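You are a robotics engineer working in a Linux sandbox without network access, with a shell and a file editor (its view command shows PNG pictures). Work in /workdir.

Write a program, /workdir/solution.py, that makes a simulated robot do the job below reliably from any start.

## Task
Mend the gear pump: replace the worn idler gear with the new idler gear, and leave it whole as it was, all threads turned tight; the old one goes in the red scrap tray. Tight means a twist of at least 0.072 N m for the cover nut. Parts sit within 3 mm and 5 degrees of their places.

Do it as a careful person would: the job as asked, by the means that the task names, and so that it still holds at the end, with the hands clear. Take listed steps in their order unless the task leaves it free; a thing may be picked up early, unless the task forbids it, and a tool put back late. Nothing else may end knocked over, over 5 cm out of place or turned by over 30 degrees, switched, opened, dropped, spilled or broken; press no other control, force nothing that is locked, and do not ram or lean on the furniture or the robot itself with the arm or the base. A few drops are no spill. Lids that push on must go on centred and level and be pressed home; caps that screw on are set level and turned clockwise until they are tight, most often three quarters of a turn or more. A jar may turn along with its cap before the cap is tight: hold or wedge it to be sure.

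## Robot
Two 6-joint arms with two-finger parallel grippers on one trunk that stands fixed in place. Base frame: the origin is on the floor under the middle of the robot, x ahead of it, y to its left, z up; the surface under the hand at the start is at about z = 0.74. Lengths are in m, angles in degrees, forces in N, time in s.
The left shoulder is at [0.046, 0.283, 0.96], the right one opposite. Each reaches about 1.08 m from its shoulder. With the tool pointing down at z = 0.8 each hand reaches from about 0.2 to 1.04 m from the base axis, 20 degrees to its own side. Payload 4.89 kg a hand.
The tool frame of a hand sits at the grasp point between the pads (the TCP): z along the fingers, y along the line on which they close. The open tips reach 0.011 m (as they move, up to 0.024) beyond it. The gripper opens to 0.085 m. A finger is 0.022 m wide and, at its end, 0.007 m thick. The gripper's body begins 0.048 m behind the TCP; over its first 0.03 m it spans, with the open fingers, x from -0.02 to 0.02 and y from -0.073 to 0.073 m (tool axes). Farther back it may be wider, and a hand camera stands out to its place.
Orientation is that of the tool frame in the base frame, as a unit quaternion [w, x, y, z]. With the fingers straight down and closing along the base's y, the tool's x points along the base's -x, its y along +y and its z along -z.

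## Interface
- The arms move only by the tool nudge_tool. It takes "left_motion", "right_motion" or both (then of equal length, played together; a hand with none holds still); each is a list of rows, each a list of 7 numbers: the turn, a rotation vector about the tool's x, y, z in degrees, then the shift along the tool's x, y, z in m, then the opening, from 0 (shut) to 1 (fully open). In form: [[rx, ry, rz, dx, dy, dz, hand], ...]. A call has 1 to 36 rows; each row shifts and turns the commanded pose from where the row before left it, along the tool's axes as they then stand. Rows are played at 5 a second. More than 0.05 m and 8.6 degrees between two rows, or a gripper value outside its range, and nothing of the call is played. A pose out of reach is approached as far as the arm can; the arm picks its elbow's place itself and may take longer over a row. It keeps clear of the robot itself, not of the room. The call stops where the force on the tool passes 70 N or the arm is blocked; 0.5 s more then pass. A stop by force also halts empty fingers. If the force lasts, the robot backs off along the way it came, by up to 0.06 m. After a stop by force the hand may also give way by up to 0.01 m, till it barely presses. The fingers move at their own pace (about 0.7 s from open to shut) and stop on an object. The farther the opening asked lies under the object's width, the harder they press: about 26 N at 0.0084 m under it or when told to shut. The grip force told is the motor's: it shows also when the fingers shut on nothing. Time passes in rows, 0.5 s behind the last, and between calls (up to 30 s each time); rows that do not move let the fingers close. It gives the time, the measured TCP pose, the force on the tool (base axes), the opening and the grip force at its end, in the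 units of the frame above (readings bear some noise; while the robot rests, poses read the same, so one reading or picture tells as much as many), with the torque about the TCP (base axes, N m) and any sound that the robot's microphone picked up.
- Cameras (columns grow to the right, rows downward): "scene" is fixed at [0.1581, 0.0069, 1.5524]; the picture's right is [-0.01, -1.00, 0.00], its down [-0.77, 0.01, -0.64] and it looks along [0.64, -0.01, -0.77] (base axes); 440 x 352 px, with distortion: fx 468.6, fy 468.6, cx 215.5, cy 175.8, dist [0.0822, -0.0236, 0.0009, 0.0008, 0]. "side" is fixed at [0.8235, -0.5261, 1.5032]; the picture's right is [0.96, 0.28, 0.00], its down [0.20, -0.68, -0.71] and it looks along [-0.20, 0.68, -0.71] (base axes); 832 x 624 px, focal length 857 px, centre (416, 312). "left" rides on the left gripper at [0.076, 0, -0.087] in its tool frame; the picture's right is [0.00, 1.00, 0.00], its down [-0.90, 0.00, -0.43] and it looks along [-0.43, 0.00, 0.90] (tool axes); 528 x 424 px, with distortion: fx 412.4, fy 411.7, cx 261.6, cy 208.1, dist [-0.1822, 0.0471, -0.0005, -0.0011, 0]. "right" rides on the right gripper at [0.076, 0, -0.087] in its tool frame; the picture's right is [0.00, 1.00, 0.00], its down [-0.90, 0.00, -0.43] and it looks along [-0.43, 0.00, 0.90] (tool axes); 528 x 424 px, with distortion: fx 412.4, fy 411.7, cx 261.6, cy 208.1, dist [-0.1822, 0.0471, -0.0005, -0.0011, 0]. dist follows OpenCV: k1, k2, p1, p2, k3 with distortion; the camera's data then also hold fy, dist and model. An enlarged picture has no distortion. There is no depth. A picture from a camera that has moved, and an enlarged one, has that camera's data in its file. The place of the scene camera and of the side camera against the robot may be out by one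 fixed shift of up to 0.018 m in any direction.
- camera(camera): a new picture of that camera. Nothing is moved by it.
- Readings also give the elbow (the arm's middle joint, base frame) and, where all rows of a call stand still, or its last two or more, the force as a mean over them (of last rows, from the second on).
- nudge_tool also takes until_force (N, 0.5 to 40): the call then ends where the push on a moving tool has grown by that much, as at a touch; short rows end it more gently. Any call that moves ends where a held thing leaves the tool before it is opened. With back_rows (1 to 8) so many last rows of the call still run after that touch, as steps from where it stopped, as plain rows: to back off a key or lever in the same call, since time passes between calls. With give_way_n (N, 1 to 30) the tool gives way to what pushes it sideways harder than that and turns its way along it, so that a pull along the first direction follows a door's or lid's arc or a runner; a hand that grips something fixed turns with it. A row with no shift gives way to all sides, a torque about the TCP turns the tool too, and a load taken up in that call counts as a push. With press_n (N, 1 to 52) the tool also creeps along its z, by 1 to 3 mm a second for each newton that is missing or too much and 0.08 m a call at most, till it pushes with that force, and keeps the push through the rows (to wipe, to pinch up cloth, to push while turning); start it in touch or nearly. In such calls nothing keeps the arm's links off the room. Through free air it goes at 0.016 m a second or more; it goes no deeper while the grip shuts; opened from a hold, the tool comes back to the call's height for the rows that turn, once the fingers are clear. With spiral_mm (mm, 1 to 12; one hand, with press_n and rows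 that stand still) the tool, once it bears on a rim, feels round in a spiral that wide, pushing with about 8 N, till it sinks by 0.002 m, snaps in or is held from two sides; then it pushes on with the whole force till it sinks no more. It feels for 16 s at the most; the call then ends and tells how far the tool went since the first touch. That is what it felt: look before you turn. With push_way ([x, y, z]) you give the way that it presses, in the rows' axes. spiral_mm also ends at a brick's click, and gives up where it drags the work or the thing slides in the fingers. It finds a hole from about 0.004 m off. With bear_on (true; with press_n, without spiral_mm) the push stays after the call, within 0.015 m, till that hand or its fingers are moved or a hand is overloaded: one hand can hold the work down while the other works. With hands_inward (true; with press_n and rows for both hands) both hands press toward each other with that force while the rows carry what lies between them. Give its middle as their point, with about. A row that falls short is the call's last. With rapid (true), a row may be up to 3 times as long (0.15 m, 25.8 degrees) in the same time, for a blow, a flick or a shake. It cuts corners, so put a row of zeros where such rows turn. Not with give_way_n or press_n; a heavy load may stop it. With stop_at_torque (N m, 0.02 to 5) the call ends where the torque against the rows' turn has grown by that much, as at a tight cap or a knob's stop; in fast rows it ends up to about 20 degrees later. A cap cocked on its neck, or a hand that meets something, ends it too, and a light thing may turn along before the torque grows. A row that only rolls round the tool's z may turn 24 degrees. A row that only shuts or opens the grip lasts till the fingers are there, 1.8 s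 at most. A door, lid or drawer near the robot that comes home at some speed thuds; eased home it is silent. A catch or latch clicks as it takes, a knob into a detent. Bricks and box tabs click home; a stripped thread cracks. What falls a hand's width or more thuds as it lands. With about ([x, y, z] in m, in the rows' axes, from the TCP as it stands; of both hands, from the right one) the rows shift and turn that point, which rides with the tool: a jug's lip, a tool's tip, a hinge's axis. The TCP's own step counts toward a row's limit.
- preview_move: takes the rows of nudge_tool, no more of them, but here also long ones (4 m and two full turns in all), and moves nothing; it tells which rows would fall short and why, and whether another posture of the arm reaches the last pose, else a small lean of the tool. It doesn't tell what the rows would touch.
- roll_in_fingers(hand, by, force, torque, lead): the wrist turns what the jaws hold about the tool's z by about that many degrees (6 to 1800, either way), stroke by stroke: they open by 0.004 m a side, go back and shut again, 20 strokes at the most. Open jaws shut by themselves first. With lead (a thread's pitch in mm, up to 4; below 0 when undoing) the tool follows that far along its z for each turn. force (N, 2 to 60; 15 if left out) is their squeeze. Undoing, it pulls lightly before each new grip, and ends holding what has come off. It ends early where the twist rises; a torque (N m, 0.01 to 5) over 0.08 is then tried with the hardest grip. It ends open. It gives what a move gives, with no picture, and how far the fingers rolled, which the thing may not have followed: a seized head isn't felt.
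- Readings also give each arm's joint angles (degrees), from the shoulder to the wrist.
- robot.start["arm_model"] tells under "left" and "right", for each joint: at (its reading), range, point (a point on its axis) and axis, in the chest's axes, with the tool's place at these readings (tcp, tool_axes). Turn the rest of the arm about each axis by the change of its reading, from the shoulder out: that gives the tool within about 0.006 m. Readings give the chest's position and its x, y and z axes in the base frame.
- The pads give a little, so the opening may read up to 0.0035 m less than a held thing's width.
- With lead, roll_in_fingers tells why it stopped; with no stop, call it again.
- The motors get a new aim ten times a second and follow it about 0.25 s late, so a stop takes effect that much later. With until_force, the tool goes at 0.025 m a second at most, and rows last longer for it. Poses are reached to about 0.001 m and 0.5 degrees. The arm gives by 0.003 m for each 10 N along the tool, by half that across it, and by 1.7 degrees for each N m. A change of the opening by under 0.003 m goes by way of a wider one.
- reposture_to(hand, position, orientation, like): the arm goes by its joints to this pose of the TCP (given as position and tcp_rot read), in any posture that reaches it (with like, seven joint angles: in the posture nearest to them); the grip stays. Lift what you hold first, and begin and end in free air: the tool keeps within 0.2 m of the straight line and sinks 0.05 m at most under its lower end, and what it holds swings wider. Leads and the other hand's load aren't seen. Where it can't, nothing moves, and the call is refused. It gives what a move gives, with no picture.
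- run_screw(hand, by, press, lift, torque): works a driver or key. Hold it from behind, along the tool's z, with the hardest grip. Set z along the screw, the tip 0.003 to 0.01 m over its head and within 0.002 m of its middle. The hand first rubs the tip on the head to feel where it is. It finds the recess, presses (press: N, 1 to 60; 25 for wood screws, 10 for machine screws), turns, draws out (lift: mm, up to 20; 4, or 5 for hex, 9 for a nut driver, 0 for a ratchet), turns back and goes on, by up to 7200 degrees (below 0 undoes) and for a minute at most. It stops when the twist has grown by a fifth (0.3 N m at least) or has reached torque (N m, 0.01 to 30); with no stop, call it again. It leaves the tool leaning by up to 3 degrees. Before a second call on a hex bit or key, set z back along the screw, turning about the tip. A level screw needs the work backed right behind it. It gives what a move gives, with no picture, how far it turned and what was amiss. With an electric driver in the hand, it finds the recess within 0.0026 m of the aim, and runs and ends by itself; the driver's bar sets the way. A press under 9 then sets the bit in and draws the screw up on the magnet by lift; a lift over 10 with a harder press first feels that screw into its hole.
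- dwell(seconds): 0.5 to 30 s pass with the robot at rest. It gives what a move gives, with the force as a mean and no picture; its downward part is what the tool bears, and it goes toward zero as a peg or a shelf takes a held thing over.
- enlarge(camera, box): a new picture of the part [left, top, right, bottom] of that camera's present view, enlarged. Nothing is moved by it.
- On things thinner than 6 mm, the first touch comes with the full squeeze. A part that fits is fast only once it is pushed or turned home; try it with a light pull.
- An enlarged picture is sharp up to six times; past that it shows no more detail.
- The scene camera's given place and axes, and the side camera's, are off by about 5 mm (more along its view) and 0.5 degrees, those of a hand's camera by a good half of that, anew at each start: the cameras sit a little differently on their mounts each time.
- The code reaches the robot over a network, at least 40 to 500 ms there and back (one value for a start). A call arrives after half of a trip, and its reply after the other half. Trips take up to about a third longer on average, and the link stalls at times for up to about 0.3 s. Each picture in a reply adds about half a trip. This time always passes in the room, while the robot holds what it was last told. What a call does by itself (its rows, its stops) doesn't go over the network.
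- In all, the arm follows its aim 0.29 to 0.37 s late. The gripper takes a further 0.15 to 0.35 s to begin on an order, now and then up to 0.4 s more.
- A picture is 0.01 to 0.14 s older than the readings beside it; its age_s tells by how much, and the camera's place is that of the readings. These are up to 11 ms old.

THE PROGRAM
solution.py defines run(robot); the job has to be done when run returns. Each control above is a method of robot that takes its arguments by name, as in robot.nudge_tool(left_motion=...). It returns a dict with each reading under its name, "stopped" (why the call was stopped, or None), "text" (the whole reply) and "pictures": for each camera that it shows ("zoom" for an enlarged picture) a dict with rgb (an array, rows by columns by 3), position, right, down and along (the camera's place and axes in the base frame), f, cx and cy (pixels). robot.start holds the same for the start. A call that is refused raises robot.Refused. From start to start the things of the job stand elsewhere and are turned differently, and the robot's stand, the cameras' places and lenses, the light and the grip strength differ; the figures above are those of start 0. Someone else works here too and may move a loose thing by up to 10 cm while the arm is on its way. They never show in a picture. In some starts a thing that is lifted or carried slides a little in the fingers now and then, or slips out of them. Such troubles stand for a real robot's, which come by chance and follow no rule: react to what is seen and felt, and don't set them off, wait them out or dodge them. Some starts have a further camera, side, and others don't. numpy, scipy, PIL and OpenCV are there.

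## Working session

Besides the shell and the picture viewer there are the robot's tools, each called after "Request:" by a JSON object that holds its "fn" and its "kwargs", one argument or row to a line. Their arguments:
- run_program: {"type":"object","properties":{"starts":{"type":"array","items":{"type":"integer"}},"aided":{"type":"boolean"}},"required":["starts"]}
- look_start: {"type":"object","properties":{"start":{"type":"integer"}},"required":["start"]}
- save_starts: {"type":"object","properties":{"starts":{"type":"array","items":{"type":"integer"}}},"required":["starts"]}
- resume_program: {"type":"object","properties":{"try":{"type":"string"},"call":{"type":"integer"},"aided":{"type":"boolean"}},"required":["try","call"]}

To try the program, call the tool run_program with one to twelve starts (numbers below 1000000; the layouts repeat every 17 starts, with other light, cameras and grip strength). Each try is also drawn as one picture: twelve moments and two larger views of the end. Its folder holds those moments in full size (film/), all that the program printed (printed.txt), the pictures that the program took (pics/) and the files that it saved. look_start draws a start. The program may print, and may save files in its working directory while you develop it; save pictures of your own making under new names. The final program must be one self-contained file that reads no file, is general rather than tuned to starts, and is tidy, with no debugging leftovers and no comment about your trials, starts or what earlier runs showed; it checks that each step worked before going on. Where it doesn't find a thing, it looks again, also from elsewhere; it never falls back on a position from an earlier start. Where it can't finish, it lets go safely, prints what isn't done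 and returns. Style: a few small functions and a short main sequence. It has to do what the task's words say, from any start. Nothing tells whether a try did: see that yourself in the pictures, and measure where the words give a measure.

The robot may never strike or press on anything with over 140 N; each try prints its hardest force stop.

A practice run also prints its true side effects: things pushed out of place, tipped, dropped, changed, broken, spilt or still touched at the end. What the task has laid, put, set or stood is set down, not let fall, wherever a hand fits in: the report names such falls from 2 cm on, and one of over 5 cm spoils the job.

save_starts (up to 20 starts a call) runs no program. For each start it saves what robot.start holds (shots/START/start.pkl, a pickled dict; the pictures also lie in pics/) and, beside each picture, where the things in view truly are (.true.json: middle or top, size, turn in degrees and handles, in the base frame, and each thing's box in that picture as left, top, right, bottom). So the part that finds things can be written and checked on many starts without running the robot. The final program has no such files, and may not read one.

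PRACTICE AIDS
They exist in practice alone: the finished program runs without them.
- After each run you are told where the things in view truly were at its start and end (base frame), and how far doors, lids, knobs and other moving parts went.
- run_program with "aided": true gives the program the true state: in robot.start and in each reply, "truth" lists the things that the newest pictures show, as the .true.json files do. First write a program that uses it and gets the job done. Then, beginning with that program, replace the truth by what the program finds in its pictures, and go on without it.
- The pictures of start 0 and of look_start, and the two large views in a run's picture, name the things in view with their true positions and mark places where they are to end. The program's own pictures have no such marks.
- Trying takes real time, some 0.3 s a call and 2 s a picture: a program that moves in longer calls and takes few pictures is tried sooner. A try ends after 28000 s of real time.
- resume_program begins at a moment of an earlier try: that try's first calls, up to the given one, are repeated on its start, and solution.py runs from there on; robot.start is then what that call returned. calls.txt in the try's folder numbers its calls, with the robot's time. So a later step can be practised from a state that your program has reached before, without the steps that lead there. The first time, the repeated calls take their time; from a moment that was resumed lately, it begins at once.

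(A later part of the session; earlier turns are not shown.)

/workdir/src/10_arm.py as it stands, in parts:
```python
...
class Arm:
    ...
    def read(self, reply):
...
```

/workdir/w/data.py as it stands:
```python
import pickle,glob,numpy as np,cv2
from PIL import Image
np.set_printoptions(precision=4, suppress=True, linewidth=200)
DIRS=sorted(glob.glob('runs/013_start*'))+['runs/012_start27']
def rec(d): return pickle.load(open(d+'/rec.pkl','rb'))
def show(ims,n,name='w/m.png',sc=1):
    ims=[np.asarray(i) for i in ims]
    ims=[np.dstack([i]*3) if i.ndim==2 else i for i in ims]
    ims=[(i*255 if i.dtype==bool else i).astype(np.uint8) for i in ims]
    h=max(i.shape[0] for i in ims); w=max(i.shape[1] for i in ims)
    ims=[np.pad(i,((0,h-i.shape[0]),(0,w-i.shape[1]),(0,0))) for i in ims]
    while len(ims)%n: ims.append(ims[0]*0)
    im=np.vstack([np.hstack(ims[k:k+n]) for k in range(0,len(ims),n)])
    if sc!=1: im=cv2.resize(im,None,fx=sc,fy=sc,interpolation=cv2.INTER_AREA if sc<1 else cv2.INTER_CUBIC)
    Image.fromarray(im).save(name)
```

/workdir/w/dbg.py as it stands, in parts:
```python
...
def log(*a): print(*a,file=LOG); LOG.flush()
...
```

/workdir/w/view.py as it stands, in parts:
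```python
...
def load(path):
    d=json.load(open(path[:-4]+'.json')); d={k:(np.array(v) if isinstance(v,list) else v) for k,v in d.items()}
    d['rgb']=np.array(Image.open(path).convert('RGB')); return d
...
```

```bash
cd /workdir; for d in runs/014_start*; do echo -n "$d: "; grep "^= lowered" $d/log.txt | awk '{printf "%s ", $3}'; echo; done; for d in runs/014_start*; do echo $d; awk '/> new_gear/{f=1} /> cover_on/{f=0} f' $d/log.txt | grep -A8 "> lower" | cut -c1-210; done
```

```text
runs/014_start0: -0.1 0.4 1.2 0.5 -0.0 0.9 28.5 0.3 
runs/014_start10: -0.2 -0.0 -0.0 1.0 -0.6 2.8 26.4 
runs/014_start17: 1.4 1.2 -0.3 0.5 -0.4 0.3 -0.2 0.0 6.9 6.6 7.2 6.8 
runs/014_start2: 2.0 
runs/014_start20: -0.5 -0.8 3.8 
runs/014_start24: 0.5 0.7 0.7 1.7 0.2 0.5 2.6 13.3 9.7 7.1 7.7 10.4 
runs/014_start25: 0.7 1.0 0.4 0.9 0.1 0.5 9.2 -0.4 7.8 10.9 7.1 7.1 
runs/014_start28: -0.1 0.5 0.8 -0.3 0.3 -0.0 -0.6 -0.9 6.2 6.6 6.2 6.5 
runs/014_start29: 0.1 -0.4 1.8 1.3 -0.6 -0.1 
runs/014_start32: -0.3 -0.6 
runs/014_start6: 0.7 1.5 1.6 1.1 0.1 1.3 25.8 0.0 7.4 7.4 7.9 7.2 
runs/014_start8: 0.1 0.5 6.2 3.1 -0.9 0.3 1.8 10.3 6.7 6.8 6.7 6.7 
runs/014_start0
> lower [705.4 -51.7 777.3]  0.04 6
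      #260 t=580.8 n=3 p=[703.7 -53.2 883.2] yaw=16.4 lean=[0.2 0. ] w=12.0 g=25.6 F=[0.17, 0.08, -2.41] T=-0.02  
      #261 t=582.2 n=3 p=[705.8 -52.  882.8] yaw=16.4 lean=[0.2 0. ] w=12.0 g=25.5 F=[0.14, -0.03, -1.88] T=0.02  
      #262 t=585.0 n=31 p=[707.7 -50.2 871.5] yaw=16.4 lean=[0.2 0. ] w=12.0 g=25.8 F=[0.2, -0.3, -0.3] T=-0.02 {'until_force': 6} 
= lowered 28.5 [2.3 1.8]
> let_go
      #263 t=586.4 n=1 p=[707.7 -51.1 871.6] yaw=16.4 lean=[0.2 0. ] w=24.3 g=0.1 F=[0.03, -0.06, -0.11] T=0.01  
      #264 t=587.9 n=3 p=[708.7 -51.  885.5] yaw=16.4 lean=[0.2 0. ] w=24.3 g=0.1 F=[-0.1, 0.08, 0.18] T=-0.01  
runs/014_start10
> lower [705.2 -52.  778.4]  0.04 6
      #264 t=552.4 n=3 p=[702.3 -53.9 884.5] yaw=22.9 lean=[ 4.  -9.3] w=11.9 g=23.7 F=[0.19, -0.13, -1.94] T=-0.01  
      #265 t=553.7 n=3 p=[701.3 -54.1 884.1] yaw=23.4 lean=[ 4.1 -9.2] w=11.9 g=23.6 F=[-0.07, -0.23, -1.79] T=0.04  
      #266 t=557.2 n=31 p=[699.5 -54.5 870.1] yaw=23.4 lean=[ 4.2 -9.6] w=11.9 g=23.8 F=[1.1, -0.3, -0.7] T=0.0 {'until_force': 6} 
= lowered 26.4 [-1.6 -0.7]
> let_go
      #267 t=558.9 n=1 p=[698.8 -54.6 869.9] yaw=23.5 lean=[ 3.8 -9.1] w=24.0 g=0.2 F=[0.18, 0.28, -0.13] T=0.0  
      #268 t=560.2 n=3 p=[699.9 -55.9 884.3] yaw=23.5 lean=[ 3.8 -9.1] w=24.0 g=0.1 F=[-0.14, 0.1, 0.08] T=-0.01  
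runs/014_start17
> lower [705.4 -51.8 777.9]  0.04 6
      #228 t=503.6 n=3 p=[705.5 -51.2 883.1] yaw=16.4 lean=[-0.2 -0.1] w=12.0 g=20.4 F=[0.31, 0.49, -1.97] T=-0.01  
      #229 t=504.9 n=3 p=[705.5 -51.3 882.6] yaw=16.6 lean=[0.2 0. ] w=12.0 g=21.0 F=[0.3, 0.19, -1.91] T=-0.02  
      #230 t=506.2 n=3 p=[704.5 -51.6 882.9] yaw=16.6 lean=[0.2 0. ] w=12.0 g=20.0 F=[-0.05, 0.04, -1.8] T=0.03  
      #231 t=507.5 n=3 p=[704.6 -51.6 882.6] yaw=16.0 lean=[-0.3 -0. ] w=12.0 g=20.3 F=[-0.09, 0.26, -1.89] T=0.02  
      #232 t=514.3 n=31 p=[704.7 -52.4 842.6] yaw=16.0 lean=[-0.2 -0.1] w=12.0 g=20.5 F=[0.2, 0.2, 0.0] T=-0.02 {'until_force': 6} 
= lowered -0.2 [-0.2 -0.8]
> let_go
      #233 t=515.5 n=1 p=[704.7 -52.4 842.6] yaw=16.0 lean=[-0.2 -0.1] w=24.6 g=0.1 F=[0.02, -0.13, 0.13] T=0.03  
runs/014_start2
runs/014_start20
runs/014_start24
> lower [670.1 -87.2 777.5]  0.04 6
      #251 t=531.6 n=3 p=[670.6 -87.7 881.5] yaw=16.1 lean=[0.1 0.2] w=11.9 g=31.1 F=[0.37, 0.23, -2.38] T=0.01  
      #252 t=532.9 n=3 p=[669.6 -87.4 882. ] yaw=16.1 lean=[0.1 0.2] w=11.9 g=30.6 F=[0.19, -0.02, -1.7] T=0.0  
      #253 t=538.9 n=31 p=[669.8 -87.1 844.7] yaw=16.1 lean=[-0.1  0.5] w=11.9 g=30.5 F=[-3.0, -3.1, -2.4] T=0.01 {'until_force': 6} 
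= lowered 2.6 [-0.3  0.2]
> let_go
      #254 t=540.2 n=1 p=[671.  -86.4 844.5] yaw=16.6 lean=[ 0.3 -0.3] w=24.1 g=0.1 F=[-0.93, -0.79, -0.31] T=0.01  
      #255 t=541.7 n=4 p=[672.2 -86.1 884.5] yaw=16.7 lean=[ 0.3 -0.2] w=24.1 g=0.1 F=[0.11, -0.18, 0.22] T=0.01  
runs/014_start25
> lower [776.1  18.6 777.6]  0.04 6
      #252 t=587.6 n=3 p=[774.5  19.1 883.1] yaw=14.9 lean=[-0.2  0.1] w=11.5 g=41.6 F=[0.44, 0.5, -2.41] T=-0.01  
      #253 t=589.1 n=3 p=[775.3  18.2 882.9] yaw=14.9 lean=[-0.2  0.1] w=11.5 g=41.6 F=[-0.2, 0.36, -1.92] T=0.0  
      #254 t=590.6 n=3 p=[775.9  18.9 882.6] yaw=14.4 lean=[ 0.1 -0.2] w=11.5 g=41.6 F=[0.17, 0.2, -1.58] T=0.01  
      #255 t=592.1 n=3 p=[775.9  18.9 882.6] yaw=14.4 lean=[ 0.1 -0.2] w=11.5 g=42.2 F=[0.09, 0.18, -1.72] T=0.03  
      #256 t=597.5 n=31 p=[776.5  18.5 851.5] yaw=14.4 lean=[ 0.  -0.1] w=11.5 g=41.9 F=[-0.2, 0.2, -2.2] T=-0.02 {'until_force': 6} 
= lowered 9.2 [1.2 0. ]
> let_go
      #257 t=599.0 n=1 p=[776.6  18.7 852.3] yaw=14.4 lean=[ 0.  -0.2] w=23.2 g=0.1 F=[-0.05, 0.08, -0.39] T=0.01  
runs/014_start28
> lower [635.5 511.8 778.5]  0.04 6
      #260 t=615.1 n=3 p=[637.6 512.  883.6] yaw=9.4 lean=[ 0. -0.] w=12.0 g=26.6 F=[0.54, 0.12, -2.46] T=-0.03  
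      #261 t=616.7 n=3 p=[636.3 511.5 883.5] yaw=9.4 lean=[ 0. -0.] w=12.0 g=26.8 F=[-0.13, -0.35, -2.17] T=0.01  
      #262 t=623.6 n=31 p=[635.9 512.2 842.7] yaw=9.3 lean=[0.1 0. ] w=12.0 g=26.9 F=[0.1, -0.8, 0.2] T=0.0 {'until_force': 6} 
= lowered -0.6 [-0.1  0.5]
> let_go
      #263 t=625.3 n=1 p=[636.6 511.8 842.8] yaw=9.3 lean=[0.1 0. ] w=24.6 g=0.0 F=[0.21, 0.03, 0.27] T=0.02  
      #264 t=627.1 n=4 p=[636.  512.9 884.9] yaw=9.3 lean=[0.1 0. ] w=24.6 g=0.0 F=[-0.26, -0.15, 0.33] T=0.0  
runs/014_start29
runs/014_start32
runs/014_start6
> lower [ 634.7 -122.6  777.4]  0.04 6
      #264 t=578.9 n=3 p=[ 631.6 -124.6  882.6] yaw=9.5 lean=[-0.3 -0. ] w=12.2 g=36.2 F=[0.1, -0.02, -2.28] T=-0.02  
      #265 t=580.3 n=3 p=[ 634.9 -122.8  881.9] yaw=9.5 lean=[-0.3 -0. ] w=12.2 g=36.7 F=[-0.01, 0.29, -1.62] T=0.04  
      #266 t=581.7 n=3 p=[ 634.  -122.   882.1] yaw=9.5 lean=[ 0.2 -0.1] w=12.2 g=37.1 F=[-0.2, 0.0, -1.96] T=-0.01  
      #267 t=583.1 n=3 p=[ 634. -122.  882.] yaw=9.5 lean=[ 0.2 -0.1] w=12.2 g=36.7 F=[0.12, -0.2, -1.89] T=-0.01  
      #268 t=586.4 n=31 p=[ 633.5 -122.5  868.1] yaw=9.5 lean=[0.1 0. ] w=12.2 g=36.9 F=[-1.4, -0.8, -1.4] T=0.01 {'until_force': 6} 
= lowered 25.8 [-0.1  0.5]
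> let_go
      #269 t=587.8 n=1 p=[ 634.6 -121.6  869.2] yaw=9.5 lean=[0.1 0. ] w=24.0 g=0.0 F=[-0.18, -0.25, -0.48] T=0.02  
runs/014_start8
> lower [776.   18.9 778.1]  0.04 6
      #248 t=534.9 n=3 p=[774.6  18.7 883.3] yaw=15.3 lean=[-0.1  0.1] w=11.9 g=25.6 F=[0.34, 0.2, -2.64] T=0.0  
      #249 t=536.2 n=3 p=[775.7  18.7 883.1] yaw=15.3 lean=[-0.1  0.1] w=11.9 g=26.1 F=[0.11, 0.13, -1.49] T=-0.02  
      #250 t=542.7 n=31 p=[775.3  18.2 845. ] yaw=15.3 lean=[-0.1  0.1] w=11.9 g=25.6 F=[-0.4, 1.3, -0.9] T=0.0 {'until_force': 6} 
= lowered 1.8 [-0.6 -0.7]
> let_go
      #251 t=544.0 n=1 p=[775.3  18.2 844.9] yaw=14.8 lean=[-0.1  0.1] w=24.4 g=0.0 F=[0.09, -0.04, 0.25] T=-0.02  
      #252 t=545.5 n=4 p=[775.6  18.4 884.7] yaw=14.8 lean=[-0.1  0.1] w=24.4 g=0.1 F=[-0.47, -0.12, 0.3] T=-0.01  
```

```bash
cd /workdir; python3 - <<'E'
import re,glob,numpy as np
A=[];B=[]
for f in glob.glob('runs/014_start*/log.txt'):
    for l in open(f):
        m=re.search(r'n=(\d+) .* g=([\d.]+) F=\[(.*?)\] T=(-?[\d.]+)',l)
        if m and float(m[2])<1:
            (A if len(m[3].split(',')[0].split('.')[-1])==2 else B).append(float(m[4]))
print(len(A),np.mean(A),np.std(A),len(B),np.mean(B),np.std(B))
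E
sed -n 395,420p runs/014_start6/log.txt | cut -c1-200; sed -n 440,476p runs/014_start6/log.txt | cut -c1-200
```

```text
1658 -0.0024004825090470448 0.037109414069123686 288 -2.8912057932946783e-19 0.024678488158268078
      #314 t=677.0 n=17 p=[616.9 -61.4 858.7] yaw=170.9 lean=[0.1 0.1] w=22.6 g=0.0 F=[0.08, 0.08, -0.06] T=0.01  
      #315 t=678.5 n=3 p=[616.9 -61.4 858.8] yaw=170.9 lean=[0.1 0.1] w=22.6 g=0.0 F=[0.44, 0.23, -0.1] T=0.04  
      #316 t=679.9 n=3 p=[616.8 -62.4 858.9] yaw=170.9 lean=[0.1 0.1] w=22.6 g=0.0 F=[-0.16, 0.06, -0.09] T=0.01  
      #317 t=682.2 n=1 p=[616.8 -62.4 858.8] yaw=171.5 lean=[0.1 0.1] w=12.9 g=20.0 F=[-0.01, 0.26, 0.12] T=-0.03  
      #318 t=685.6 n=13 p=[616.5 -62.  857.9] yaw=-128.9 lean=[-0.  -0.3] w=12.9 g=19.6 F=[3.2, 0.2, -0.3] T=0.03 {'stop_at_torque': 0.11} 
      #319 t=690.2 n=17 p=[615.6 -62.  857.7] yaw=171.1 lean=[ 0.1 -0. ] w=22.6 g=0.0 F=[0.22, -0.08, 0.26] T=-0.02  
      #320 t=691.6 n=3 p=[616.5 -61.5 857.6] yaw=171.1 lean=[ 0.1 -0. ] w=22.6 g=0.0 F=[0.26, 0.08, -0.14] T=0.01  
      #321 t=693.1 n=3 p=[616.3 -62.5 857.9] yaw=171.1 lean=[ 0.1 -0. ] w=22.6 g=0.0 F=[-0.29, -0.05, 0.07] T=-0.02  
      #322 t=695.2 n=1 p=[616.3 -62.2 857.9] yaw=171.1 lean=[ 0.1 -0. ] w=12.6 g=19.8 F=[-0.13, 0.5, -0.01] T=-0.02  
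      #323 t=698.6 n=13 p=[616.4 -62.2 856.8] yaw=-128.6 lean=[-0.3 -0.1] w=12.6 g=20.1 F=[0.5, -0.5, -0.3] T=0.03 {'stop_at_torque': 0.11} 
      #324 t=703.2 n=17 p=[617.1 -63.4 856.8] yaw=171.4 lean=[-0.1 -0.1] w=22.4 g=0.0 F=[0.06, -0.03, -0.05] T=-0.02  
      #325 t=704.6 n=3 p=[616.9 -62.6 856.6] yaw=171.3 lean=[-0.1 -0.1] w=22.4 g=0.1 F=[-0.06, 0.11, -0.05] T=0.0  
      #326 t=706.8 n=1 p=[616.9 -62.3 856.7] yaw=171.3 lean=[-0.1 -0.1] w=12.6 g=19.5 F=[0.09, 0.51, -0.11] T=0.02  
      #327 t=710.2 n=13 p=[616.8 -61.9 855.7] yaw=-128.8 lean=[-0.3  0. ] w=12.6 g=19.6 F=[0.8, -0.4, 2.6] T=0.03 {'stop_at_torque': 0.11} 
      #328 t=714.8 n=17 p=[616.7 -62.3 855.3] yaw=171.2 lean=[ 0. -0.] w=22.2 g=0.1 F=[0.08, -0.08, 0.03] T=0.02  
      #329 t=716.9 n=1 p=[616.7 -62.2 855.3] yaw=171.1 lean=[ 0. -0.] w=12.9 g=19.1 F=[0.02, 0.16, 0.11] T=0.03  
      #330 t=720.3 n=13 p=[616.8 -62.1 854.2] yaw=-129.1 lean=[-0.1 -0. ] w=12.9 g=19.7 F=[-0.8, -2.5, 3.1] T=0.01 {'stop_at_torque': 0.11} 
      #331 t=725.2 n=17 p=[616.9 -61.2 853.2] yaw=171.1 lean=[-0.1 -0.2] w=22.2 g=0.0 F=[0.17, 0.04, -0.19] T=0.0  
      #332 t=726.6 n=3 p=[616.9 -62.3 854.2] yaw=171.1 lean=[-0.1 -0.2] w=22.2 g=0.0 F=[-0.02, -0.08, 0.16] T=0.02  
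      #333 t=728.7 n=1 p=[615.8 -62.2 854.3] yaw=171.1 lean=[-0.1 -0.2] w=12.7 g=19.3 F=[-0.16, 0.24, 0.13] T=0.04  
      #334 t=736.8 n=36 p=[616.3 -62.7 853.2] yaw=-129.1 lean=[-0.3  0. ] w=12.7 g=19.4 F=[-0.8, -2.4, -0.5] T=-0.01 {'stop_at_torque': 0.11} 
      #335 t=741.2 n=17 p=[616.8 -62.4 854.2] yaw=171.3 lean=[-0.2  0.1] w=22.4 g=0.0 F=[-0.12, 0.06, -0.03] T=0.02  
      #336 t=743.5 n=1 p=[616.8 -62.2 854.2] yaw=171.3 lean=[-0.2  0.1] w=12.6 g=20.4 F=[0.09, 0.19, 0.03] T=-0.01  
      #337 t=745.7 n=36 p=[616.6 -62.4 854. ] yaw=119.3 lean=[0.2 0. ] w=13.5 g=20.6 F=[1.1, 0.0, -0.1] T=-0.12 {'stop_at_torque': 0.11} ['stopped in row 8 (right hand): the torque grew by the amount 
> let_go
      #338 t=747.2 n=1 p=[616.6 -62.4 854. ] yaw=120.2 lean=[0.1 0.1] w=25.4 g=0.0 F=[0.04, 0.27, 0.24] T=0.02  
      #353 t=777.1 n=10 p=[ 633.4 -160.   882.5] yaw=162.2 lean=[-0.1 -0.1] w=12.9 g=36.3 F=[-0.03, 0.14, -0.17] T=-0.01  
> lower [ 630.9 -161.2  825.4]  0.02
      #354 t=778.5 n=3 p=[ 632.4 -160.3  871.9] yaw=162.3 lean=[-0.1 -0.1] w=12.9 g=37.0 F=[0.15, 0.22, -0.15] T=0.01  
      #355 t=779.9 n=3 p=[ 631.6 -160.3  871. ] yaw=161.8 lean=[-0.1 -0.1] w=12.9 g=36.9 F=[-0.06, 0.04, -0.05] T=-0.02  
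      #356 t=781.3 n=3 p=[ 631.4 -161.   872.1] yaw=161.8 lean=[-0.1 -0.1] w=12.9 g=36.6 F=[0.16, -0.3, 0.02] T=0.02  
      #357 t=784.0 n=17 p=[ 631.  -161.3  859.2] yaw=161.8 lean=[-0.1 -0.1] w=12.9 g=37.2 F=[-0.3, 0.2, 0.6] T=0.02 {'until_force': 4} 
= lowered 7.4 [-0.2 -0.1]
      #358 t=785.8 n=1 p=[ 631.  -161.3  859.2] yaw=161.8 lean=[-0.1 -0.1] w=12.9 g=22.5 F=[0.07, 0.08, -0.07] T=0.0  
      #359 t=787.2 n=3 p=[ 630.9 -161.3  859.2] yaw=161.8 lean=[ 0.1 -0.2] w=12.9 g=22.4 F=[2.28, 2.83, 2.97] T=-0.03  
      #360 t=790.6 n=13 p=[ 630.9 -161.   858.4] yaw=-137.7 lean=[ 0.  -0.1] w=12.9 g=22.6 F=[-0.4, -0.5, 4.5] T=-0.01 {'stop_at_torque': 0.11} 
      #361 t=792.7 n=7 p=[ 630.9 -161.   858.4] yaw=-137.8 lean=[ 0.  -0.1] w=12.9 g=23.1 F=[-1.1, -0.1, -0.9] T=0.02 {'until_force': 6} 
      #362 t=797.3 n=17 p=[ 629.9 -161.7  859.4] yaw=162.1 lean=[0.2 0.1] w=22.3 g=0.1 F=[-0.05, -0.07, 0.03] T=0.0  
      #363 t=798.7 n=3 p=[ 631.  -161.7  858.5] yaw=162.1 lean=[0.2 0.1] w=22.3 g=0.1 F=[0.15, -0.13, 0.04] T=0.02  
      #364 t=800.1 n=3 p=[ 631.1 -160.8  857.5] yaw=162.1 lean=[0.2 0.1] w=22.3 g=0.0 F=[0.0, 0.49, -0.07] T=0.0  
      #365 t=802.2 n=1 p=[ 631.  -161.3  857.8] yaw=162.1 lean=[-0.1  0.1] w=12.7 g=19.2 F=[-0.19, -0.75, 0.3] T=0.04  
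      #366 t=805.7 n=13 p=[ 630.9 -161.1  856.6] yaw=-137.9 lean=[0.1 0.1] w=12.7 g=19.0 F=[-3.2, 0.2, 0.8] T=-0.01 {'stop_at_torque': 0.11} 
      #367 t=810.3 n=17 p=[ 631.4 -160.8  856.5] yaw=162.2 lean=[-0.1 -0.1] w=22.4 g=0.0 F=[0.27, -0.15, -0.12] T=0.03  
      #368 t=811.7 n=3 p=[ 631.3 -162.   856.4] yaw=162.2 lean=[-0.1 -0.1] w=22.4 g=0.0 F=[-0.04, -0.14, -0.01] T=0.01  
      #369 t=813.1 n=3 p=[ 630.1 -160.9  856.5] yaw=162.2 lean=[-0.1 -0.1] w=22.4 g=0.1 F=[0.04, -0.11, 0.08] T=0.0  
      #370 t=814.7 n=3 p=[ 631.4 -161.8  857.6] yaw=162.2 lean=[-0.1 -0.1] w=22.4 g=0.0 F=[0.01, -0.31, -0.13] T=0.0  
      #371 t=816.3 n=1 p=[ 631.6 -161.4  857.6] yaw=162.2 lean=[-0.  -0.1] w=12.8 g=19.9 F=[0.35, 0.58, 0.06] T=-0.05  
      #372 t=819.7 n=13 p=[ 631.5 -160.5  856.5] yaw=-138.2 lean=[0.1 0. ] w=12.8 g=18.9 F=[0.3, 2.7, -0.2] T=0.01 {'stop_at_torque': 0.11} 
      #373 t=824.4 n=17 p=[ 631.1 -161.8  856.1] yaw=161.9 lean=[0.  0.2] w=22.1 g=0.0 F=[0.27, 0.09, 0.0] T=0.02  
      #374 t=825.8 n=3 p=[ 630.8 -160.8  856. ] yaw=161.8 lean=[0.  0.2] w=22.1 g=0.0 F=[0.12, 0.01, 0.15] T=-0.02  
      #375 t=827.9 n=1 p=[ 630.7 -161.2  856. ] yaw=161.8 lean=[-0.3  0.2] w=12.8 g=18.9 F=[-0.51, -2.18, 0.07] T=-0.01  
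      #376 t=831.3 n=13 p=[ 630.9 -161.4  855.1] yaw=-138.1 lean=[0.1 0.1] w=12.8 g=19.4 F=[-3.5, -4.4, 0.1] T=0.04 {'stop_at_torque': 0.11} 
      #377 t=836.4 n=17 p=[ 631.  -161.6  855.4] yaw=162.1 lean=[0.  0.2] w=22.6 g=0.1 F=[-0.14, -0.14, -0.1] T=0.01  
      #378 t=838.5 n=1 p=[ 631.1 -161.5  855.5] yaw=162.1 lean=[0.  0.2] w=12.7 g=19.7 F=[0.11, -0.17, 0.0] T=0.01  
      #379 t=841.9 n=13 p=[ 631.1 -161.   854.4] yaw=-138.2 lean=[0.1 0.1] w=12.7 g=19.9 F=[1.0, -0.9, 2.5] T=-0.01 {'stop_at_torque': 0.11} 
      #380 t=846.6 n=17 p=[ 633.7 -162.2  854.3] yaw=162.1 lean=[-0.2 -0.5] w=22.3 g=0.6 F=[7.21, -2.57, -0.12] T=-0.24  
      #381 t=848.0 n=3 p=[ 633.5 -161.9  854.5] yaw=161.8 lean=[-0.4 -0.9] w=21.9 g=0.0 F=[12.38, -5.69, -0.18] T=-0.29  
      #382 t=849.4 n=3 p=[ 633.2 -161.9  854.4] yaw=161.4 lean=[-0.1 -0.8] w=21.9 g=0.0 F=[20.47, -8.78, -0.31] T=-0.52  
      #383 t=850.8 n=3 p=[ 633.  -162.2  854.3] yaw=161.2 lean=[-0.1 -0.8] w=22.3 g=0.1 F=[26.32, -8.89, -1.41] T=-0.65  
      #384 t=853.1 n=1 p=[ 625.3 -159.5  853.2] yaw=162.8 lean=[0.1 0.3] w=12.8 g=20.2 F=[8.22, -5.53, 0.75] T=0.0  
      #385 t=855.8 n=36 p=[ 629.2 -155.9  853.4] yaw=106.5 lean=[0.5 0.1] w=12.8 g=19.1 F=[1.6, 0.1, -0.6] T=0.0 {'stop_at_torque': 0.11} ['stopped in row 8 (right hand): the torque grew by the amount
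> let_go
      #386 t=857.9 n=1 p=[ 629.2 -155.8  853.4] yaw=106.5 lean=[0.5 0.1] w=24.1 g=0.1 F=[0.37, 0.08, 0.03] T=-0.01  
```

```bash
cd /workdir; tail -22 runs/014_start20/log.txt | head -12| cut -c1-220; tail -24 runs/014_start32/log.txt | head -14 | cut -c1-220; ls runs/014_start20/film; grep -n "F=\[-\?[0-9][0-9]\+\.\|F=\[[-0-9.]*, -\?[0-9][0-9]\+\." runs/014_start*/log.txt | cut -c1-220
```

```text
  File "solution.py", line 829, in run
    try: main(robot)
         ~~~~^^^^^^^
  File "solution.py", line 770, in run
    nuts = [job.nut_off(stud) for stud in STUDS]
            ~~~~~~~~~~~^^^^^^
  File "solution.py", line 809, in new
    out=old(self,*a,**k)
  File "solution.py", line 661, in nut_off
    self.unscrew(stud)
    ~~~~~~~~~~~~^^^^^^
  File "solution.py", line 809, in new
      #104 t=282.1 n=15 p=[609.6 382.5 855. ] yaw=-149.7 lean=[-0.1  0.1] w=21.8 g=0.1 F=[-1.7, -0.1, 0.6] T=0.0 {'until_force': 3} 
Traceback (most recent call last):
  File "solution.py", line 829, in run
    try: main(robot)
         ~~~~^^^^^^^
  File "solution.py", line 770, in run
    nuts = [job.nut_off(stud) for stud in STUDS]
            ~~~~~~~~~~~^^^^^^
  File "solution.py", line 809, in new
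    out=old(self,*a,**k)
  File "solution.py", line 661, in nut_off
    self.unscrew(stud)
    ~~~~~~~~~~~~^^^^^^
  File "solution.py", line 809, in new
00_0s.png
01_19s.png
02_45s.png
03_66s.png
04_92s.png
05_110s.png
06_137s.png
07_166s.png
08_210s.png
09_249s.png
10_316s.png
11_363s.png
runs/014_start24/log.txt:452:      #363 t=789.0 n=3 p=[ 669.4 -126.6  853.7] yaw=164.3 lean=[ 0.  -0.6] w=22.1 g=0.0 F=[13.92, -5.56, 1.56] T=-0.34  
runs/014_start24/log.txt:453:      #364 t=790.3 n=3 p=[ 668.5 -126.9  853.6] yaw=163.8 lean=[ 0.1 -0.9] w=22.2 g=0.4 F=[21.49, -5.92, 1.83] T=-0.5  
runs/014_start24/log.txt:454:      #365 t=791.6 n=3 p=[ 668.5 -126.8  853.7] yaw=163.7 lean=[-0. -1.] w=22.2 g=0.1 F=[26.21, -8.63, 5.16] T=-0.66  
runs/014_start24/log.txt:455:      #366 t=793.8 n=1 p=[ 661.1 -124.2  852.1] yaw=165.2 lean=[-0.2  0.4] w=12.9 g=31.1 F=[10.75, -6.08, 5.37] T=-0.02  
runs/014_start6/log.txt:470:      #381 t=848.0 n=3 p=[ 633.5 -161.9  854.5] yaw=161.8 lean=[-0.4 -0.9] w=21.9 g=0.0 F=[12.38, -5.69, -0.18] T=-0.29  
runs/014_start6/log.txt:471:      #382 t=849.4 n=3 p=[ 633.2 -161.9  854.4] yaw=161.4 lean=[-0.1 -0.8] w=21.9 g=0.0 F=[20.47, -8.78, -0.31] T=-0.52  
runs/014_start6/log.txt:472:      #383 t=850.8 n=3 p=[ 633.  -162.2  854.3] yaw=161.2 lean=[-0.1 -0.8] w=22.3 g=0.1 F=[26.32, -8.89, -1.41] T=-0.65  
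```

View /workdir/runs/014_start20/film.png

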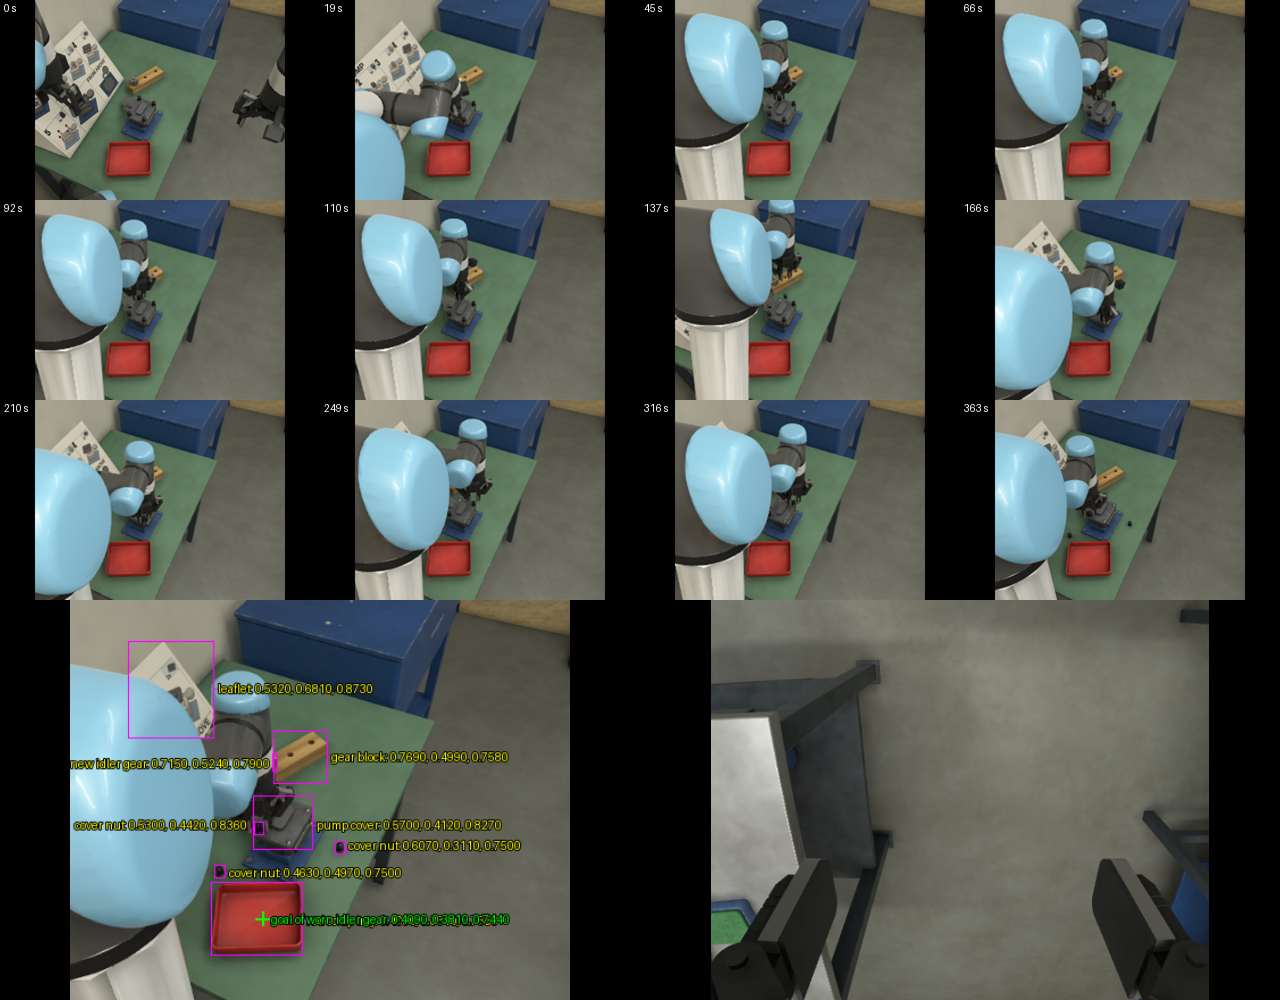

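```bash
cd /workdir; python3 - <<'E'
import sys; sys.path.insert(0,'w')
from data import *
import glob
fs=sorted(glob.glob('runs/014_start6/pics/0[01]*_right.png'))[4:8]
ims=[np.array(Image.open(f).convert('RGB'))[60:360,110:420] for f in fs]
show(ims,2,sc=2)
E
grep -n "^> take" -A9 runs/014_start20/log.txt | tail -12 | cut -c1-200
```

```text
150-= took [-0.8 -0.  26. ] 0.0128 cover nut est-true [-0.1 -0. ] z 0.836 yaw 0.0 tilt 0
--
203:> take [529.9 441.9 826.5]  0.013 0 0.0025
204-      #165 t=357.6 n=17 p=[530.4 441.3 885.5] yaw=-149.7 lean=[ 0. -0.] w=22.5 g=0.1 F=[0.21, 0.03, 0.2] T=0.0  
205-      #166 t=358.9 n=3 p=[529.1 441.8 875.2] yaw=-149.7 lean=[ 0. -0.] w=22.0 g=0.1 F=[0.14, 0.22, -0.13] T=0.02  
206-      #167 t=360.2 n=3 p=[530. 442. 874.] yaw=-149.7 lean=[ 0. -0.] w=22.0 g=0.0 F=[-0.11, 0.1, -0.02] T=0.0  
207-      #168 t=363.2 n=15 p=[530.4 441.1 855. ] yaw=-149.7 lean=[ 0. -0.] w=22.0 g=0.0 F=[0.2, 0.3, 1.0] T=0.05 {'until_force': 3} 
208-Traceback (most recent call last):
209-  File "solution.py", line 829, in run
210-    try: main(robot)
211-         ~~~~^^^^^^^
212-  File "solution.py", line 770, in run
```

View /workdir/w/m.png

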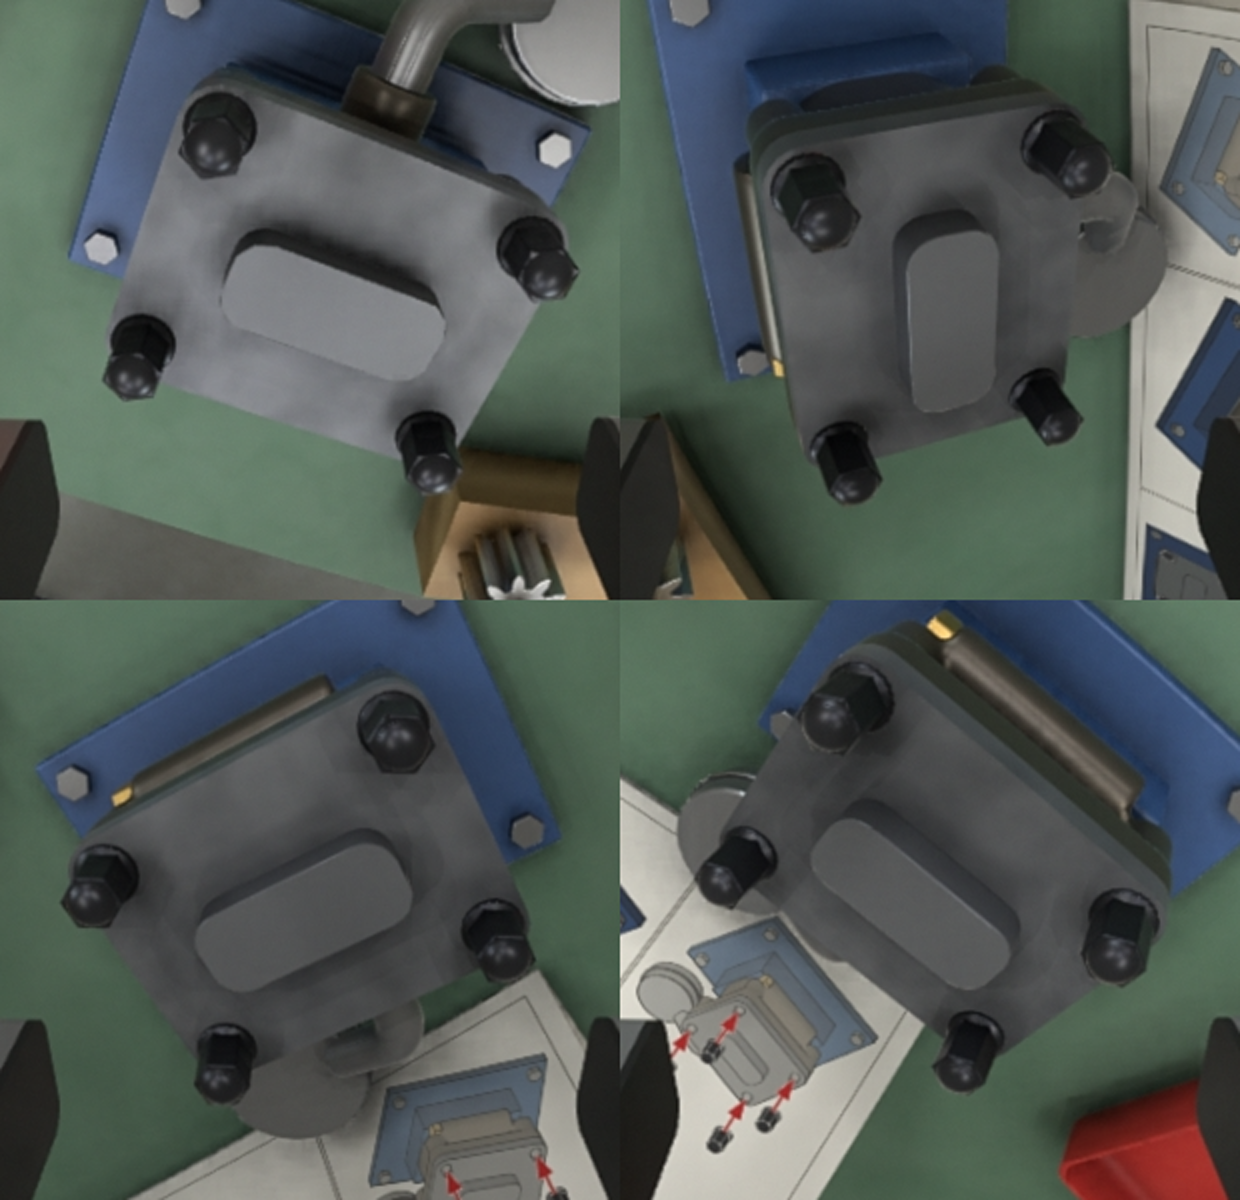

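```bash
cd /workdir; python3 - <<'E'
import pickle,numpy as np,re,glob
for d in sorted(glob.glob('runs/014_start*')):
    L=open(d+'/log.txt').read().split('\n')
    s=pickle.load(open(d+'/shots.pkl','rb'))
    nuts=[]
    for sh in s['shots'][8:11]:
        nuts+=[t for t in sh['truth'] if t['name']=='cover nut']
    out=[]
    for i,l in enumerate(L):
        if l.startswith('= lowered') and len(out)<4:
            p=np.array(re.search(r'p=\[(.*?)\]',L[i-1])[1].split(),float); yaw=float(re.search(r'yaw=(\S+)',L[i-1])[1])
            if nuts:
                t=min(nuts,key=lambda t:np.linalg.norm(np.array(t['centre'][:2])*1000-p[:2]))
                e=np.array(t['centre'][:2])*1000-p[:2]; a=np.radians(yaw)
                out.append((l.split()[2],np.round([e@[np.cos(a),np.sin(a)],e@[-np.sin(a),np.cos(a)]],1).tolist(),t['tilt']))
    print(d[-7:],out)
E
grep -n "= lowered \(9.7\|10.4\|10.9\|13.3\|10.3\)" -B6 -A5 runs/014_start{24,25,8}/log.txt | cut -c10-200
```

```text
_start0 [('-0.1', [0.5, -0.6], 0), ('0.4', [-0.2, -1.1], 0), ('1.2', [0.8, 0.1], 0), ('0.5', [-0.4, -0.0], 0)]
start10 [('-0.2', [0.5, 0.0], 0), ('-0.0', [-0.7, 0.3], 0), ('-0.0', [0.2, 0.1], 0), ('1.0', [0.1, -0.2], 0)]
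start17 [('1.4', [-0.2, -0.1], 0), ('1.2', [-0.3, 0.1], 0), ('-0.3', [-0.4, -0.0], 0), ('0.5', [-0.2, 0.1], 0)]
_start2 []
start20 []
start24 [('0.5', [-0.2, -0.1], 0), ('0.7', [-0.4, -0.3], 0), ('0.7', [1.1, 0.1], 0), ('1.7', [0.6, -0.5], 0)]
start25 [('0.7', [-0.3, 0.1], 0), ('1.0', [-0.8, 0.4], 0), ('0.4', [0.1, -0.7], 0), ('0.9', [-0.4, 0.3], 0)]
start28 [('-0.1', [0.8, 0.9], 0), ('0.5', [0.5, -0.1], 0), ('0.8', [-0.3, -0.4], 0), ('-0.3', [-0.5, 0.1], 0)]
start29 [('0.1', [-0.4, -0.1], 0), ('-0.4', [-0.1, 0.6], 0), ('1.8', [-0.7, 0.4], 0), ('1.3', [0.3, -0.3], 0)]
start32 []
_start6 [('0.7', [0.0, 0.5], 0), ('1.5', [0.2, -0.3], 0), ('1.6', [-0.5, 0.2], 0), ('1.1', [-0.3, -0.4], 0)]
_start8 [('0.1', [0.5, 0.1], 0), ('0.5', [-0.3, -0.1], 0), ('6.2', [-0.9, 0.4], 0), ('3.1', [-0.6, -0.3], 0)]
start24/log.txt-338-      #267 t=562.2 n=7 p=[657.9 -78.1 885.4] yaw=-45.0 lean=[-0.1  0.3] w=22.8 g=30.8 F=[-0.34, 0.48, -4.79] T=0.0  
start24/log.txt-339-      #268 picture
start24/log.txt-340-> lower [659.1 -76.2 817.5]  0.03 10
start24/log.txt-341-      #269 t=563.8 n=3 p=[659.4 -76.1 879.6] yaw=-45.0 lean=[ 0.2 -0.3] w=22.8 g=31.0 F=[0.16, 0.03, -4.74] T=0.0  
start24/log.txt-342-      #270 t=565.1 n=3 p=[659.3 -76.1 879.6] yaw=-45.0 lean=[ 0.1 -0.3] w=22.8 g=30.8 F=[0.14, 0.1, -4.58] T=-0.03  
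start24/log.txt-343-      #271 t=568.7 n=24 p=[659.9 -75.6 863.6] yaw=-45.0 lean=[ 0.2 -0.2] w=22.8 g=31.0 F=[-1.2, -0.7, -2.3] T=-0.01 {'until_force': 10} 
start24/log.txt:344:= lowered 13.3 [0.8 0.8]
start24/log.txt-345-> let_go
start24/log.txt-346-      #272 t=570.1 n=1 p=[660.2 -74.5 863.7] yaw=-45.0 lean=[-0.3 -0.1] w=34.8 g=0.0 F=[-0.49, -0.48, -0.66] T=0.0  
start24/log.txt-347-      #273 t=571.4 n=3 p=[661.1 -73.6 884.7] yaw=-45.0 lean=[-0.1  0.1] w=34.8 g=0.0 F=[-0.15, 0.04, 0.36] T=-0.01  
start24/log.txt-348-= cover seen [-0.2 -0.1 -0. ] [-0.   -0.06 -0.01] 0.7282157676348547
start24/log.txt-349-> nut_on (-0.04, 0.03) [663.1 131.8 739.5] 93.01276423961482

start24/log.txt-364-> carry [652.  -26.7 825.5]  0.11599999999999999
start24/log.txt-365-      #286 t=594.9 n=5 p=[664.  133.5 882.8] yaw=92.9 lean=[-0.2  0.1] w=13.4 g=31.0 F=[-0.13, -0.1, 0.46] T=0.0  
start24/log.txt-366-      #287 t=597.6 n=10 p=[651.7 -26.3 881.3] yaw=172.7 lean=[ 0. -0.] w=13.4 g=31.0 F=[0.23, -0.08, -0.49] T=0.01  
start24/log.txt-367-> lower [652.  -26.7 825.5]  0.02
start24/log.txt-368-      #288 t=598.9 n=3 p=[651.6 -26.3 873.5] yaw=172.7 lean=[ 0. -0.] w=13.4 g=31.0 F=[0.09, -0.09, -0.22] T=0.0  
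start24/log.txt-369-      #289 t=601.4 n=17 p=[651.5 -26.7 862. ] yaw=172.7 lean=[-0.1  0.2] w=12.7 g=31.0 F=[-4.9, -2.2, 1.1] T=-0.01 {'until_force': 4} 
start24/log.txt:370:= lowered 9.7 [-0.1 -0.1]
start24/log.txt-371-      #290 t=602.7 n=1 p=[651.4 -26.7 862. ] yaw=172.7 lean=[ 0.1 -0. ] w=12.7 g=31.1 F=[-0.71, -0.54, -0.26] T=-0.02  
start24/log.txt-372-      #291 t=604.0 n=3 p=[651.5 -26.7 862. ] yaw=172.7 lean=[0.  0.1] w=12.7 g=31.1 F=[-4.31, -2.42, 5.14] T=0.01  
start24/log.txt-373-      #292 t=607.3 n=13 p=[651.7 -27.2 861.1] yaw=-127.0 lean=[-0.2 -0.1] w=12.7 g=30.2 F=[-1.6, 0.0, 4.4] T=-0.02 {'stop_at_torque': 0.11} 
start24/log.txt-374-      #293 t=609.4 n=7 p=[651.7 -27.2 861.1] yaw=-127.0 lean=[-0.2  0.1] w=12.7 g=30.3 F=[-0.1, -1.0, -1.5] T=0.02 {'until_force': 6} 
start24/log.txt-375-      #294 t=614.1 n=17 p=[652.  -26.2 861. ] yaw=172.7 lean=[-0.1  0.1] w=22.6 g=0.1 F=[-0.12, 0.39, -0.03] T=-0.01  

start24/log.txt-535-> lower [708.6 -83.3 825.5]  0.02
start24/log.txt-536-      #432 t=943.2 n=3 p=[709.8 -84.4 872.7] yaw=166.8 lean=[0.  0.1] w=13.1 g=30.7 F=[-0.26, 0.31, -0.2] T=-0.01  
start24/log.txt-537-      #433 t=944.5 n=3 p=[709.7 -84.4 872.7] yaw=166.8 lean=[0.  0.1] w=13.1 g=31.3 F=[-0.04, -0.1, 0.06] T=0.01  
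start24/log.txt-538-      #434 t=945.8 n=3 p=[709.  -83.  871.5] yaw=166.8 lean=[-0.  -0.3] w=13.1 g=31.0 F=[-0.35, -0.25, -0.22] T=0.04  
start24/log.txt-539-      #435 t=947.1 n=3 p=[709.9 -83.3 872.5] yaw=166.8 lean=[-0.  -0.3] w=13.1 g=31.0 F=[-0.18, 0.08, -0.09] T=-0.01  
start24/log.txt-540-      #436 t=949.4 n=17 p=[709.3 -83.5 862.7] yaw=166.8 lean=[-0.  -0.3] w=12.7 g=30.9 F=[-0.1, 1.0, 0.7] T=-0.04 {'until_force': 4} 
start24/log.txt:541:= lowered 10.4 [-0.3  0. ]
start24/log.txt-542-      #437 t=950.3 n=1 p=[709.3 -83.5 862.7] yaw=166.8 lean=[-0.  -0.3] w=12.7 g=30.8 F=[-0.23, -0.41, -0.3] T=0.03  
start24/log.txt-543-      #438 t=951.6 n=3 p=[709.3 -83.4 862.7] yaw=166.8 lean=[-0.2 -0.3] w=12.7 g=30.9 F=[-2.37, -3.27, 2.16] T=0.01  
start24/log.txt-544-      #439 t=954.9 n=13 p=[709.3 -82.8 861.7] yaw=-133.2 lean=[ 0. -0.] w=12.7 g=31.1 F=[-3.7, -0.8, 4.1] T=0.0 {'stop_at_torque': 0.11} 
start24/log.txt-545-      #440 t=956.8 n=7 p=[709.2 -82.8 861.7] yaw=-133.2 lean=[ 0.  -0.1] w=12.7 g=30.5 F=[-1.5, 0.1, -0.9] T=0.0 {'until_force': 6} 
start24/log.txt-546-      #441 t=961.3 n=17 p=[709.1 -83.3 861.3] yaw=166.7 lean=[0.  0.1] w=22.6 g=0.0 F=[-0.19, -0.12, -0.3] T=0.02  

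start25/log.txt-419-> carry [772.3 -19.9 825.6]  0.11599999999999999
start25/log.txt-420-      #333 t=780.1 n=5 p=[719.4 -63.9 882.4] yaw=47.6 lean=[-0.   0.1] w=12.7 g=41.8 F=[-0.27, -0.22, 0.25] T=-0.02  
start25/log.txt-421-      #334 t=782.9 n=9 p=[771.5 -19.6 881.4] yaw=169.6 lean=[ 0.2 -0.2] w=12.7 g=41.8 F=[-0.13, -0.18, 0.0] T=-0.01  
start25/log.txt-422-> lower [772.3 -19.9 825.6]  0.02
start25/log.txt-423-      #335 t=784.4 n=3 p=[772.6 -20.3 872.3] yaw=170.1 lean=[ 0.2 -0.2] w=12.7 g=41.9 F=[0.2, -0.34, -0.24] T=0.02  
start25/log.txt-424-      #336 t=786.9 n=17 p=[771.8 -19.8 862.4] yaw=170.1 lean=[ 0.2 -0.2] w=12.7 g=41.3 F=[-0.5, 0.5, 0.6] T=0.0 {'until_force': 4} 
start25/log.txt:425:= lowered 10.9 [-0.5  0.2]
start25/log.txt-426-      #337 t=788.6 n=1 p=[771.8 -19.9 862.4] yaw=170.1 lean=[ 0.3 -0.1] w=12.7 g=25.7 F=[-1.55, 1.45, 0.07] T=0.01  
start25/log.txt-427-      #338 t=790.2 n=3 p=[771.8 -19.8 862.4] yaw=170.1 lean=[ 0.2 -0.1] w=12.7 g=25.9 F=[-3.94, -1.39, 3.66] T=0.02  
start25/log.txt-428-      #339 t=793.7 n=13 p=[772.  -19.9 861.4] yaw=-129.7 lean=[-0.2 -0.1] w=12.7 g=25.2 F=[-1.6, 0.0, 3.6] T=0.02 {'stop_at_torque': 0.11} 
start25/log.txt-429-      #340 t=795.9 n=7 p=[772.  -19.8 861.4] yaw=-129.8 lean=[-0.4  0.1] w=12.7 g=25.7 F=[0.0, -0.9, -2.3] T=-0.02 {'until_force': 6} 
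start25/log.txt-430-      #341 t=800.9 n=17 p=[772.4 -19.6 861.6] yaw=169.8 lean=[-0.1 -0.2] w=22.4 g=0.0 F=[0.1, 0.06, 0.0] T=0.04  

start8/log.txt-332-      #261 t=562.1 n=5 p=[629.1   9.4 882.9] yaw=-44.9 lean=[ 0.1 -0. ] w=23.1 g=26.0 F=[-0.36, -0.16, -4.14] T=-0.02  
start8/log.txt-333-      #262 t=564.0 n=6 p=[765.1  29.7 886.7] yaw=-44.9 lean=[ 0.1 -0. ] w=23.1 g=25.6 F=[0.41, 0.34, -4.49] T=-0.01  
start8/log.txt-334-      #263 picture
start8/log.txt-335-> lower [765.   29.8 818.1]  0.03 10
start8/log.txt-336-      #264 t=565.6 n=3 p=[765.3  29.5 880.7] yaw=-44.9 lean=[ 0.1 -0. ] w=23.1 g=25.7 F=[0.03, -0.1, -4.98] T=0.01  
start8/log.txt-337-      #265 t=569.7 n=24 p=[765.7  30.1 861.2] yaw=-44.9 lean=[ 0.1 -0. ] w=23.1 g=25.9 F=[-1.1, -0.9, -5.0] T=-0.07 {'until_force': 10} 
start8/log.txt:338:= lowered 10.3 [0.7 0.3]
start8/log.txt-339-> let_go
start8/log.txt-340-      #266 t=571.1 n=1 p=[765.7  30.1 861.5] yaw=-44.9 lean=[ 0.1 -0. ] w=34.8 g=0.0 F=[0.37, -0.54, -1.87] T=-0.02  
start8/log.txt-341-      #267 t=572.4 n=3 p=[765.   30.  886.3] yaw=-44.9 lean=[ 0.1 -0. ] w=34.8 g=0.0 F=[-0.43, -0.13, 0.52] T=0.01  
start8/log.txt-342-= cover seen [2.2 0.  1.3] [ 0.   -1.07 -0.08] 0.533195020746888
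start8/log.txt-343-> nut_on (-0.04, 0.03) [713.  133.8 740.1] -28.71173267331506
```

```bash
cd /workdir; ls runs; grep -l "left the tool" runs/*/printed.txt runs/*/log.txt runs/*/calls.txt 2>/dev/null; ls runs/013_start21; for f in runs/013_start*/printed.txt; do echo $f $(grep -c "" $f); done; grep -n -i "thud\|left the\|slip" runs/013_start*/printed.txt runs/013_start*/log.txt 2>/dev/null | cut -c1-250
```

```text
002_start1
003_start1
004_start1
005_start1
006_start2
007_start2
008_start2
009_start2
010_start2
011_start2
012_start27
013_start17
013_start18
013_start19
013_start20
013_start21
013_start22
013_start23
013_start24
013_start25
013_start26
013_start28
013_start29
014_start0
014_start10
014_start17
014_start2
014_start20
014_start24
014_start25
014_start28
014_start29
014_start32
014_start6
014_start8
runs/006_start2/printed.txt
runs/013_start17/printed.txt
runs/013_start29/printed.txt
calls.txt
film
film.png
pics
printed.txt
rec.pkl
solution.py
runs/013_start17/printed.txt 7
runs/013_start18/printed.txt 6
runs/013_start19/printed.txt 6
runs/013_start20/printed.txt 8
runs/013_start21/printed.txt 6
runs/013_start22/printed.txt 6
runs/013_start23/printed.txt 6
runs/013_start24/printed.txt 6
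runs/013_start25/printed.txt 6
runs/013_start26/printed.txt 6
runs/013_start28/printed.txt 6
runs/013_start29/printed.txt 8
runs/013_start17/printed.txt:4:   ! 46.6 ['heard: thud, thud', 'stopped in row 11 (right hand): the held thing left the tool; the commanded pose is now the measured one']
runs/013_start29/printed.txt:4:   ! 61.9 ['heard: thud']
runs/013_start29/printed.txt:6:   ! 63.3 ['stopped in row 1 (left hand): the held thing left the tool; the commanded pose is now the measured one']
```

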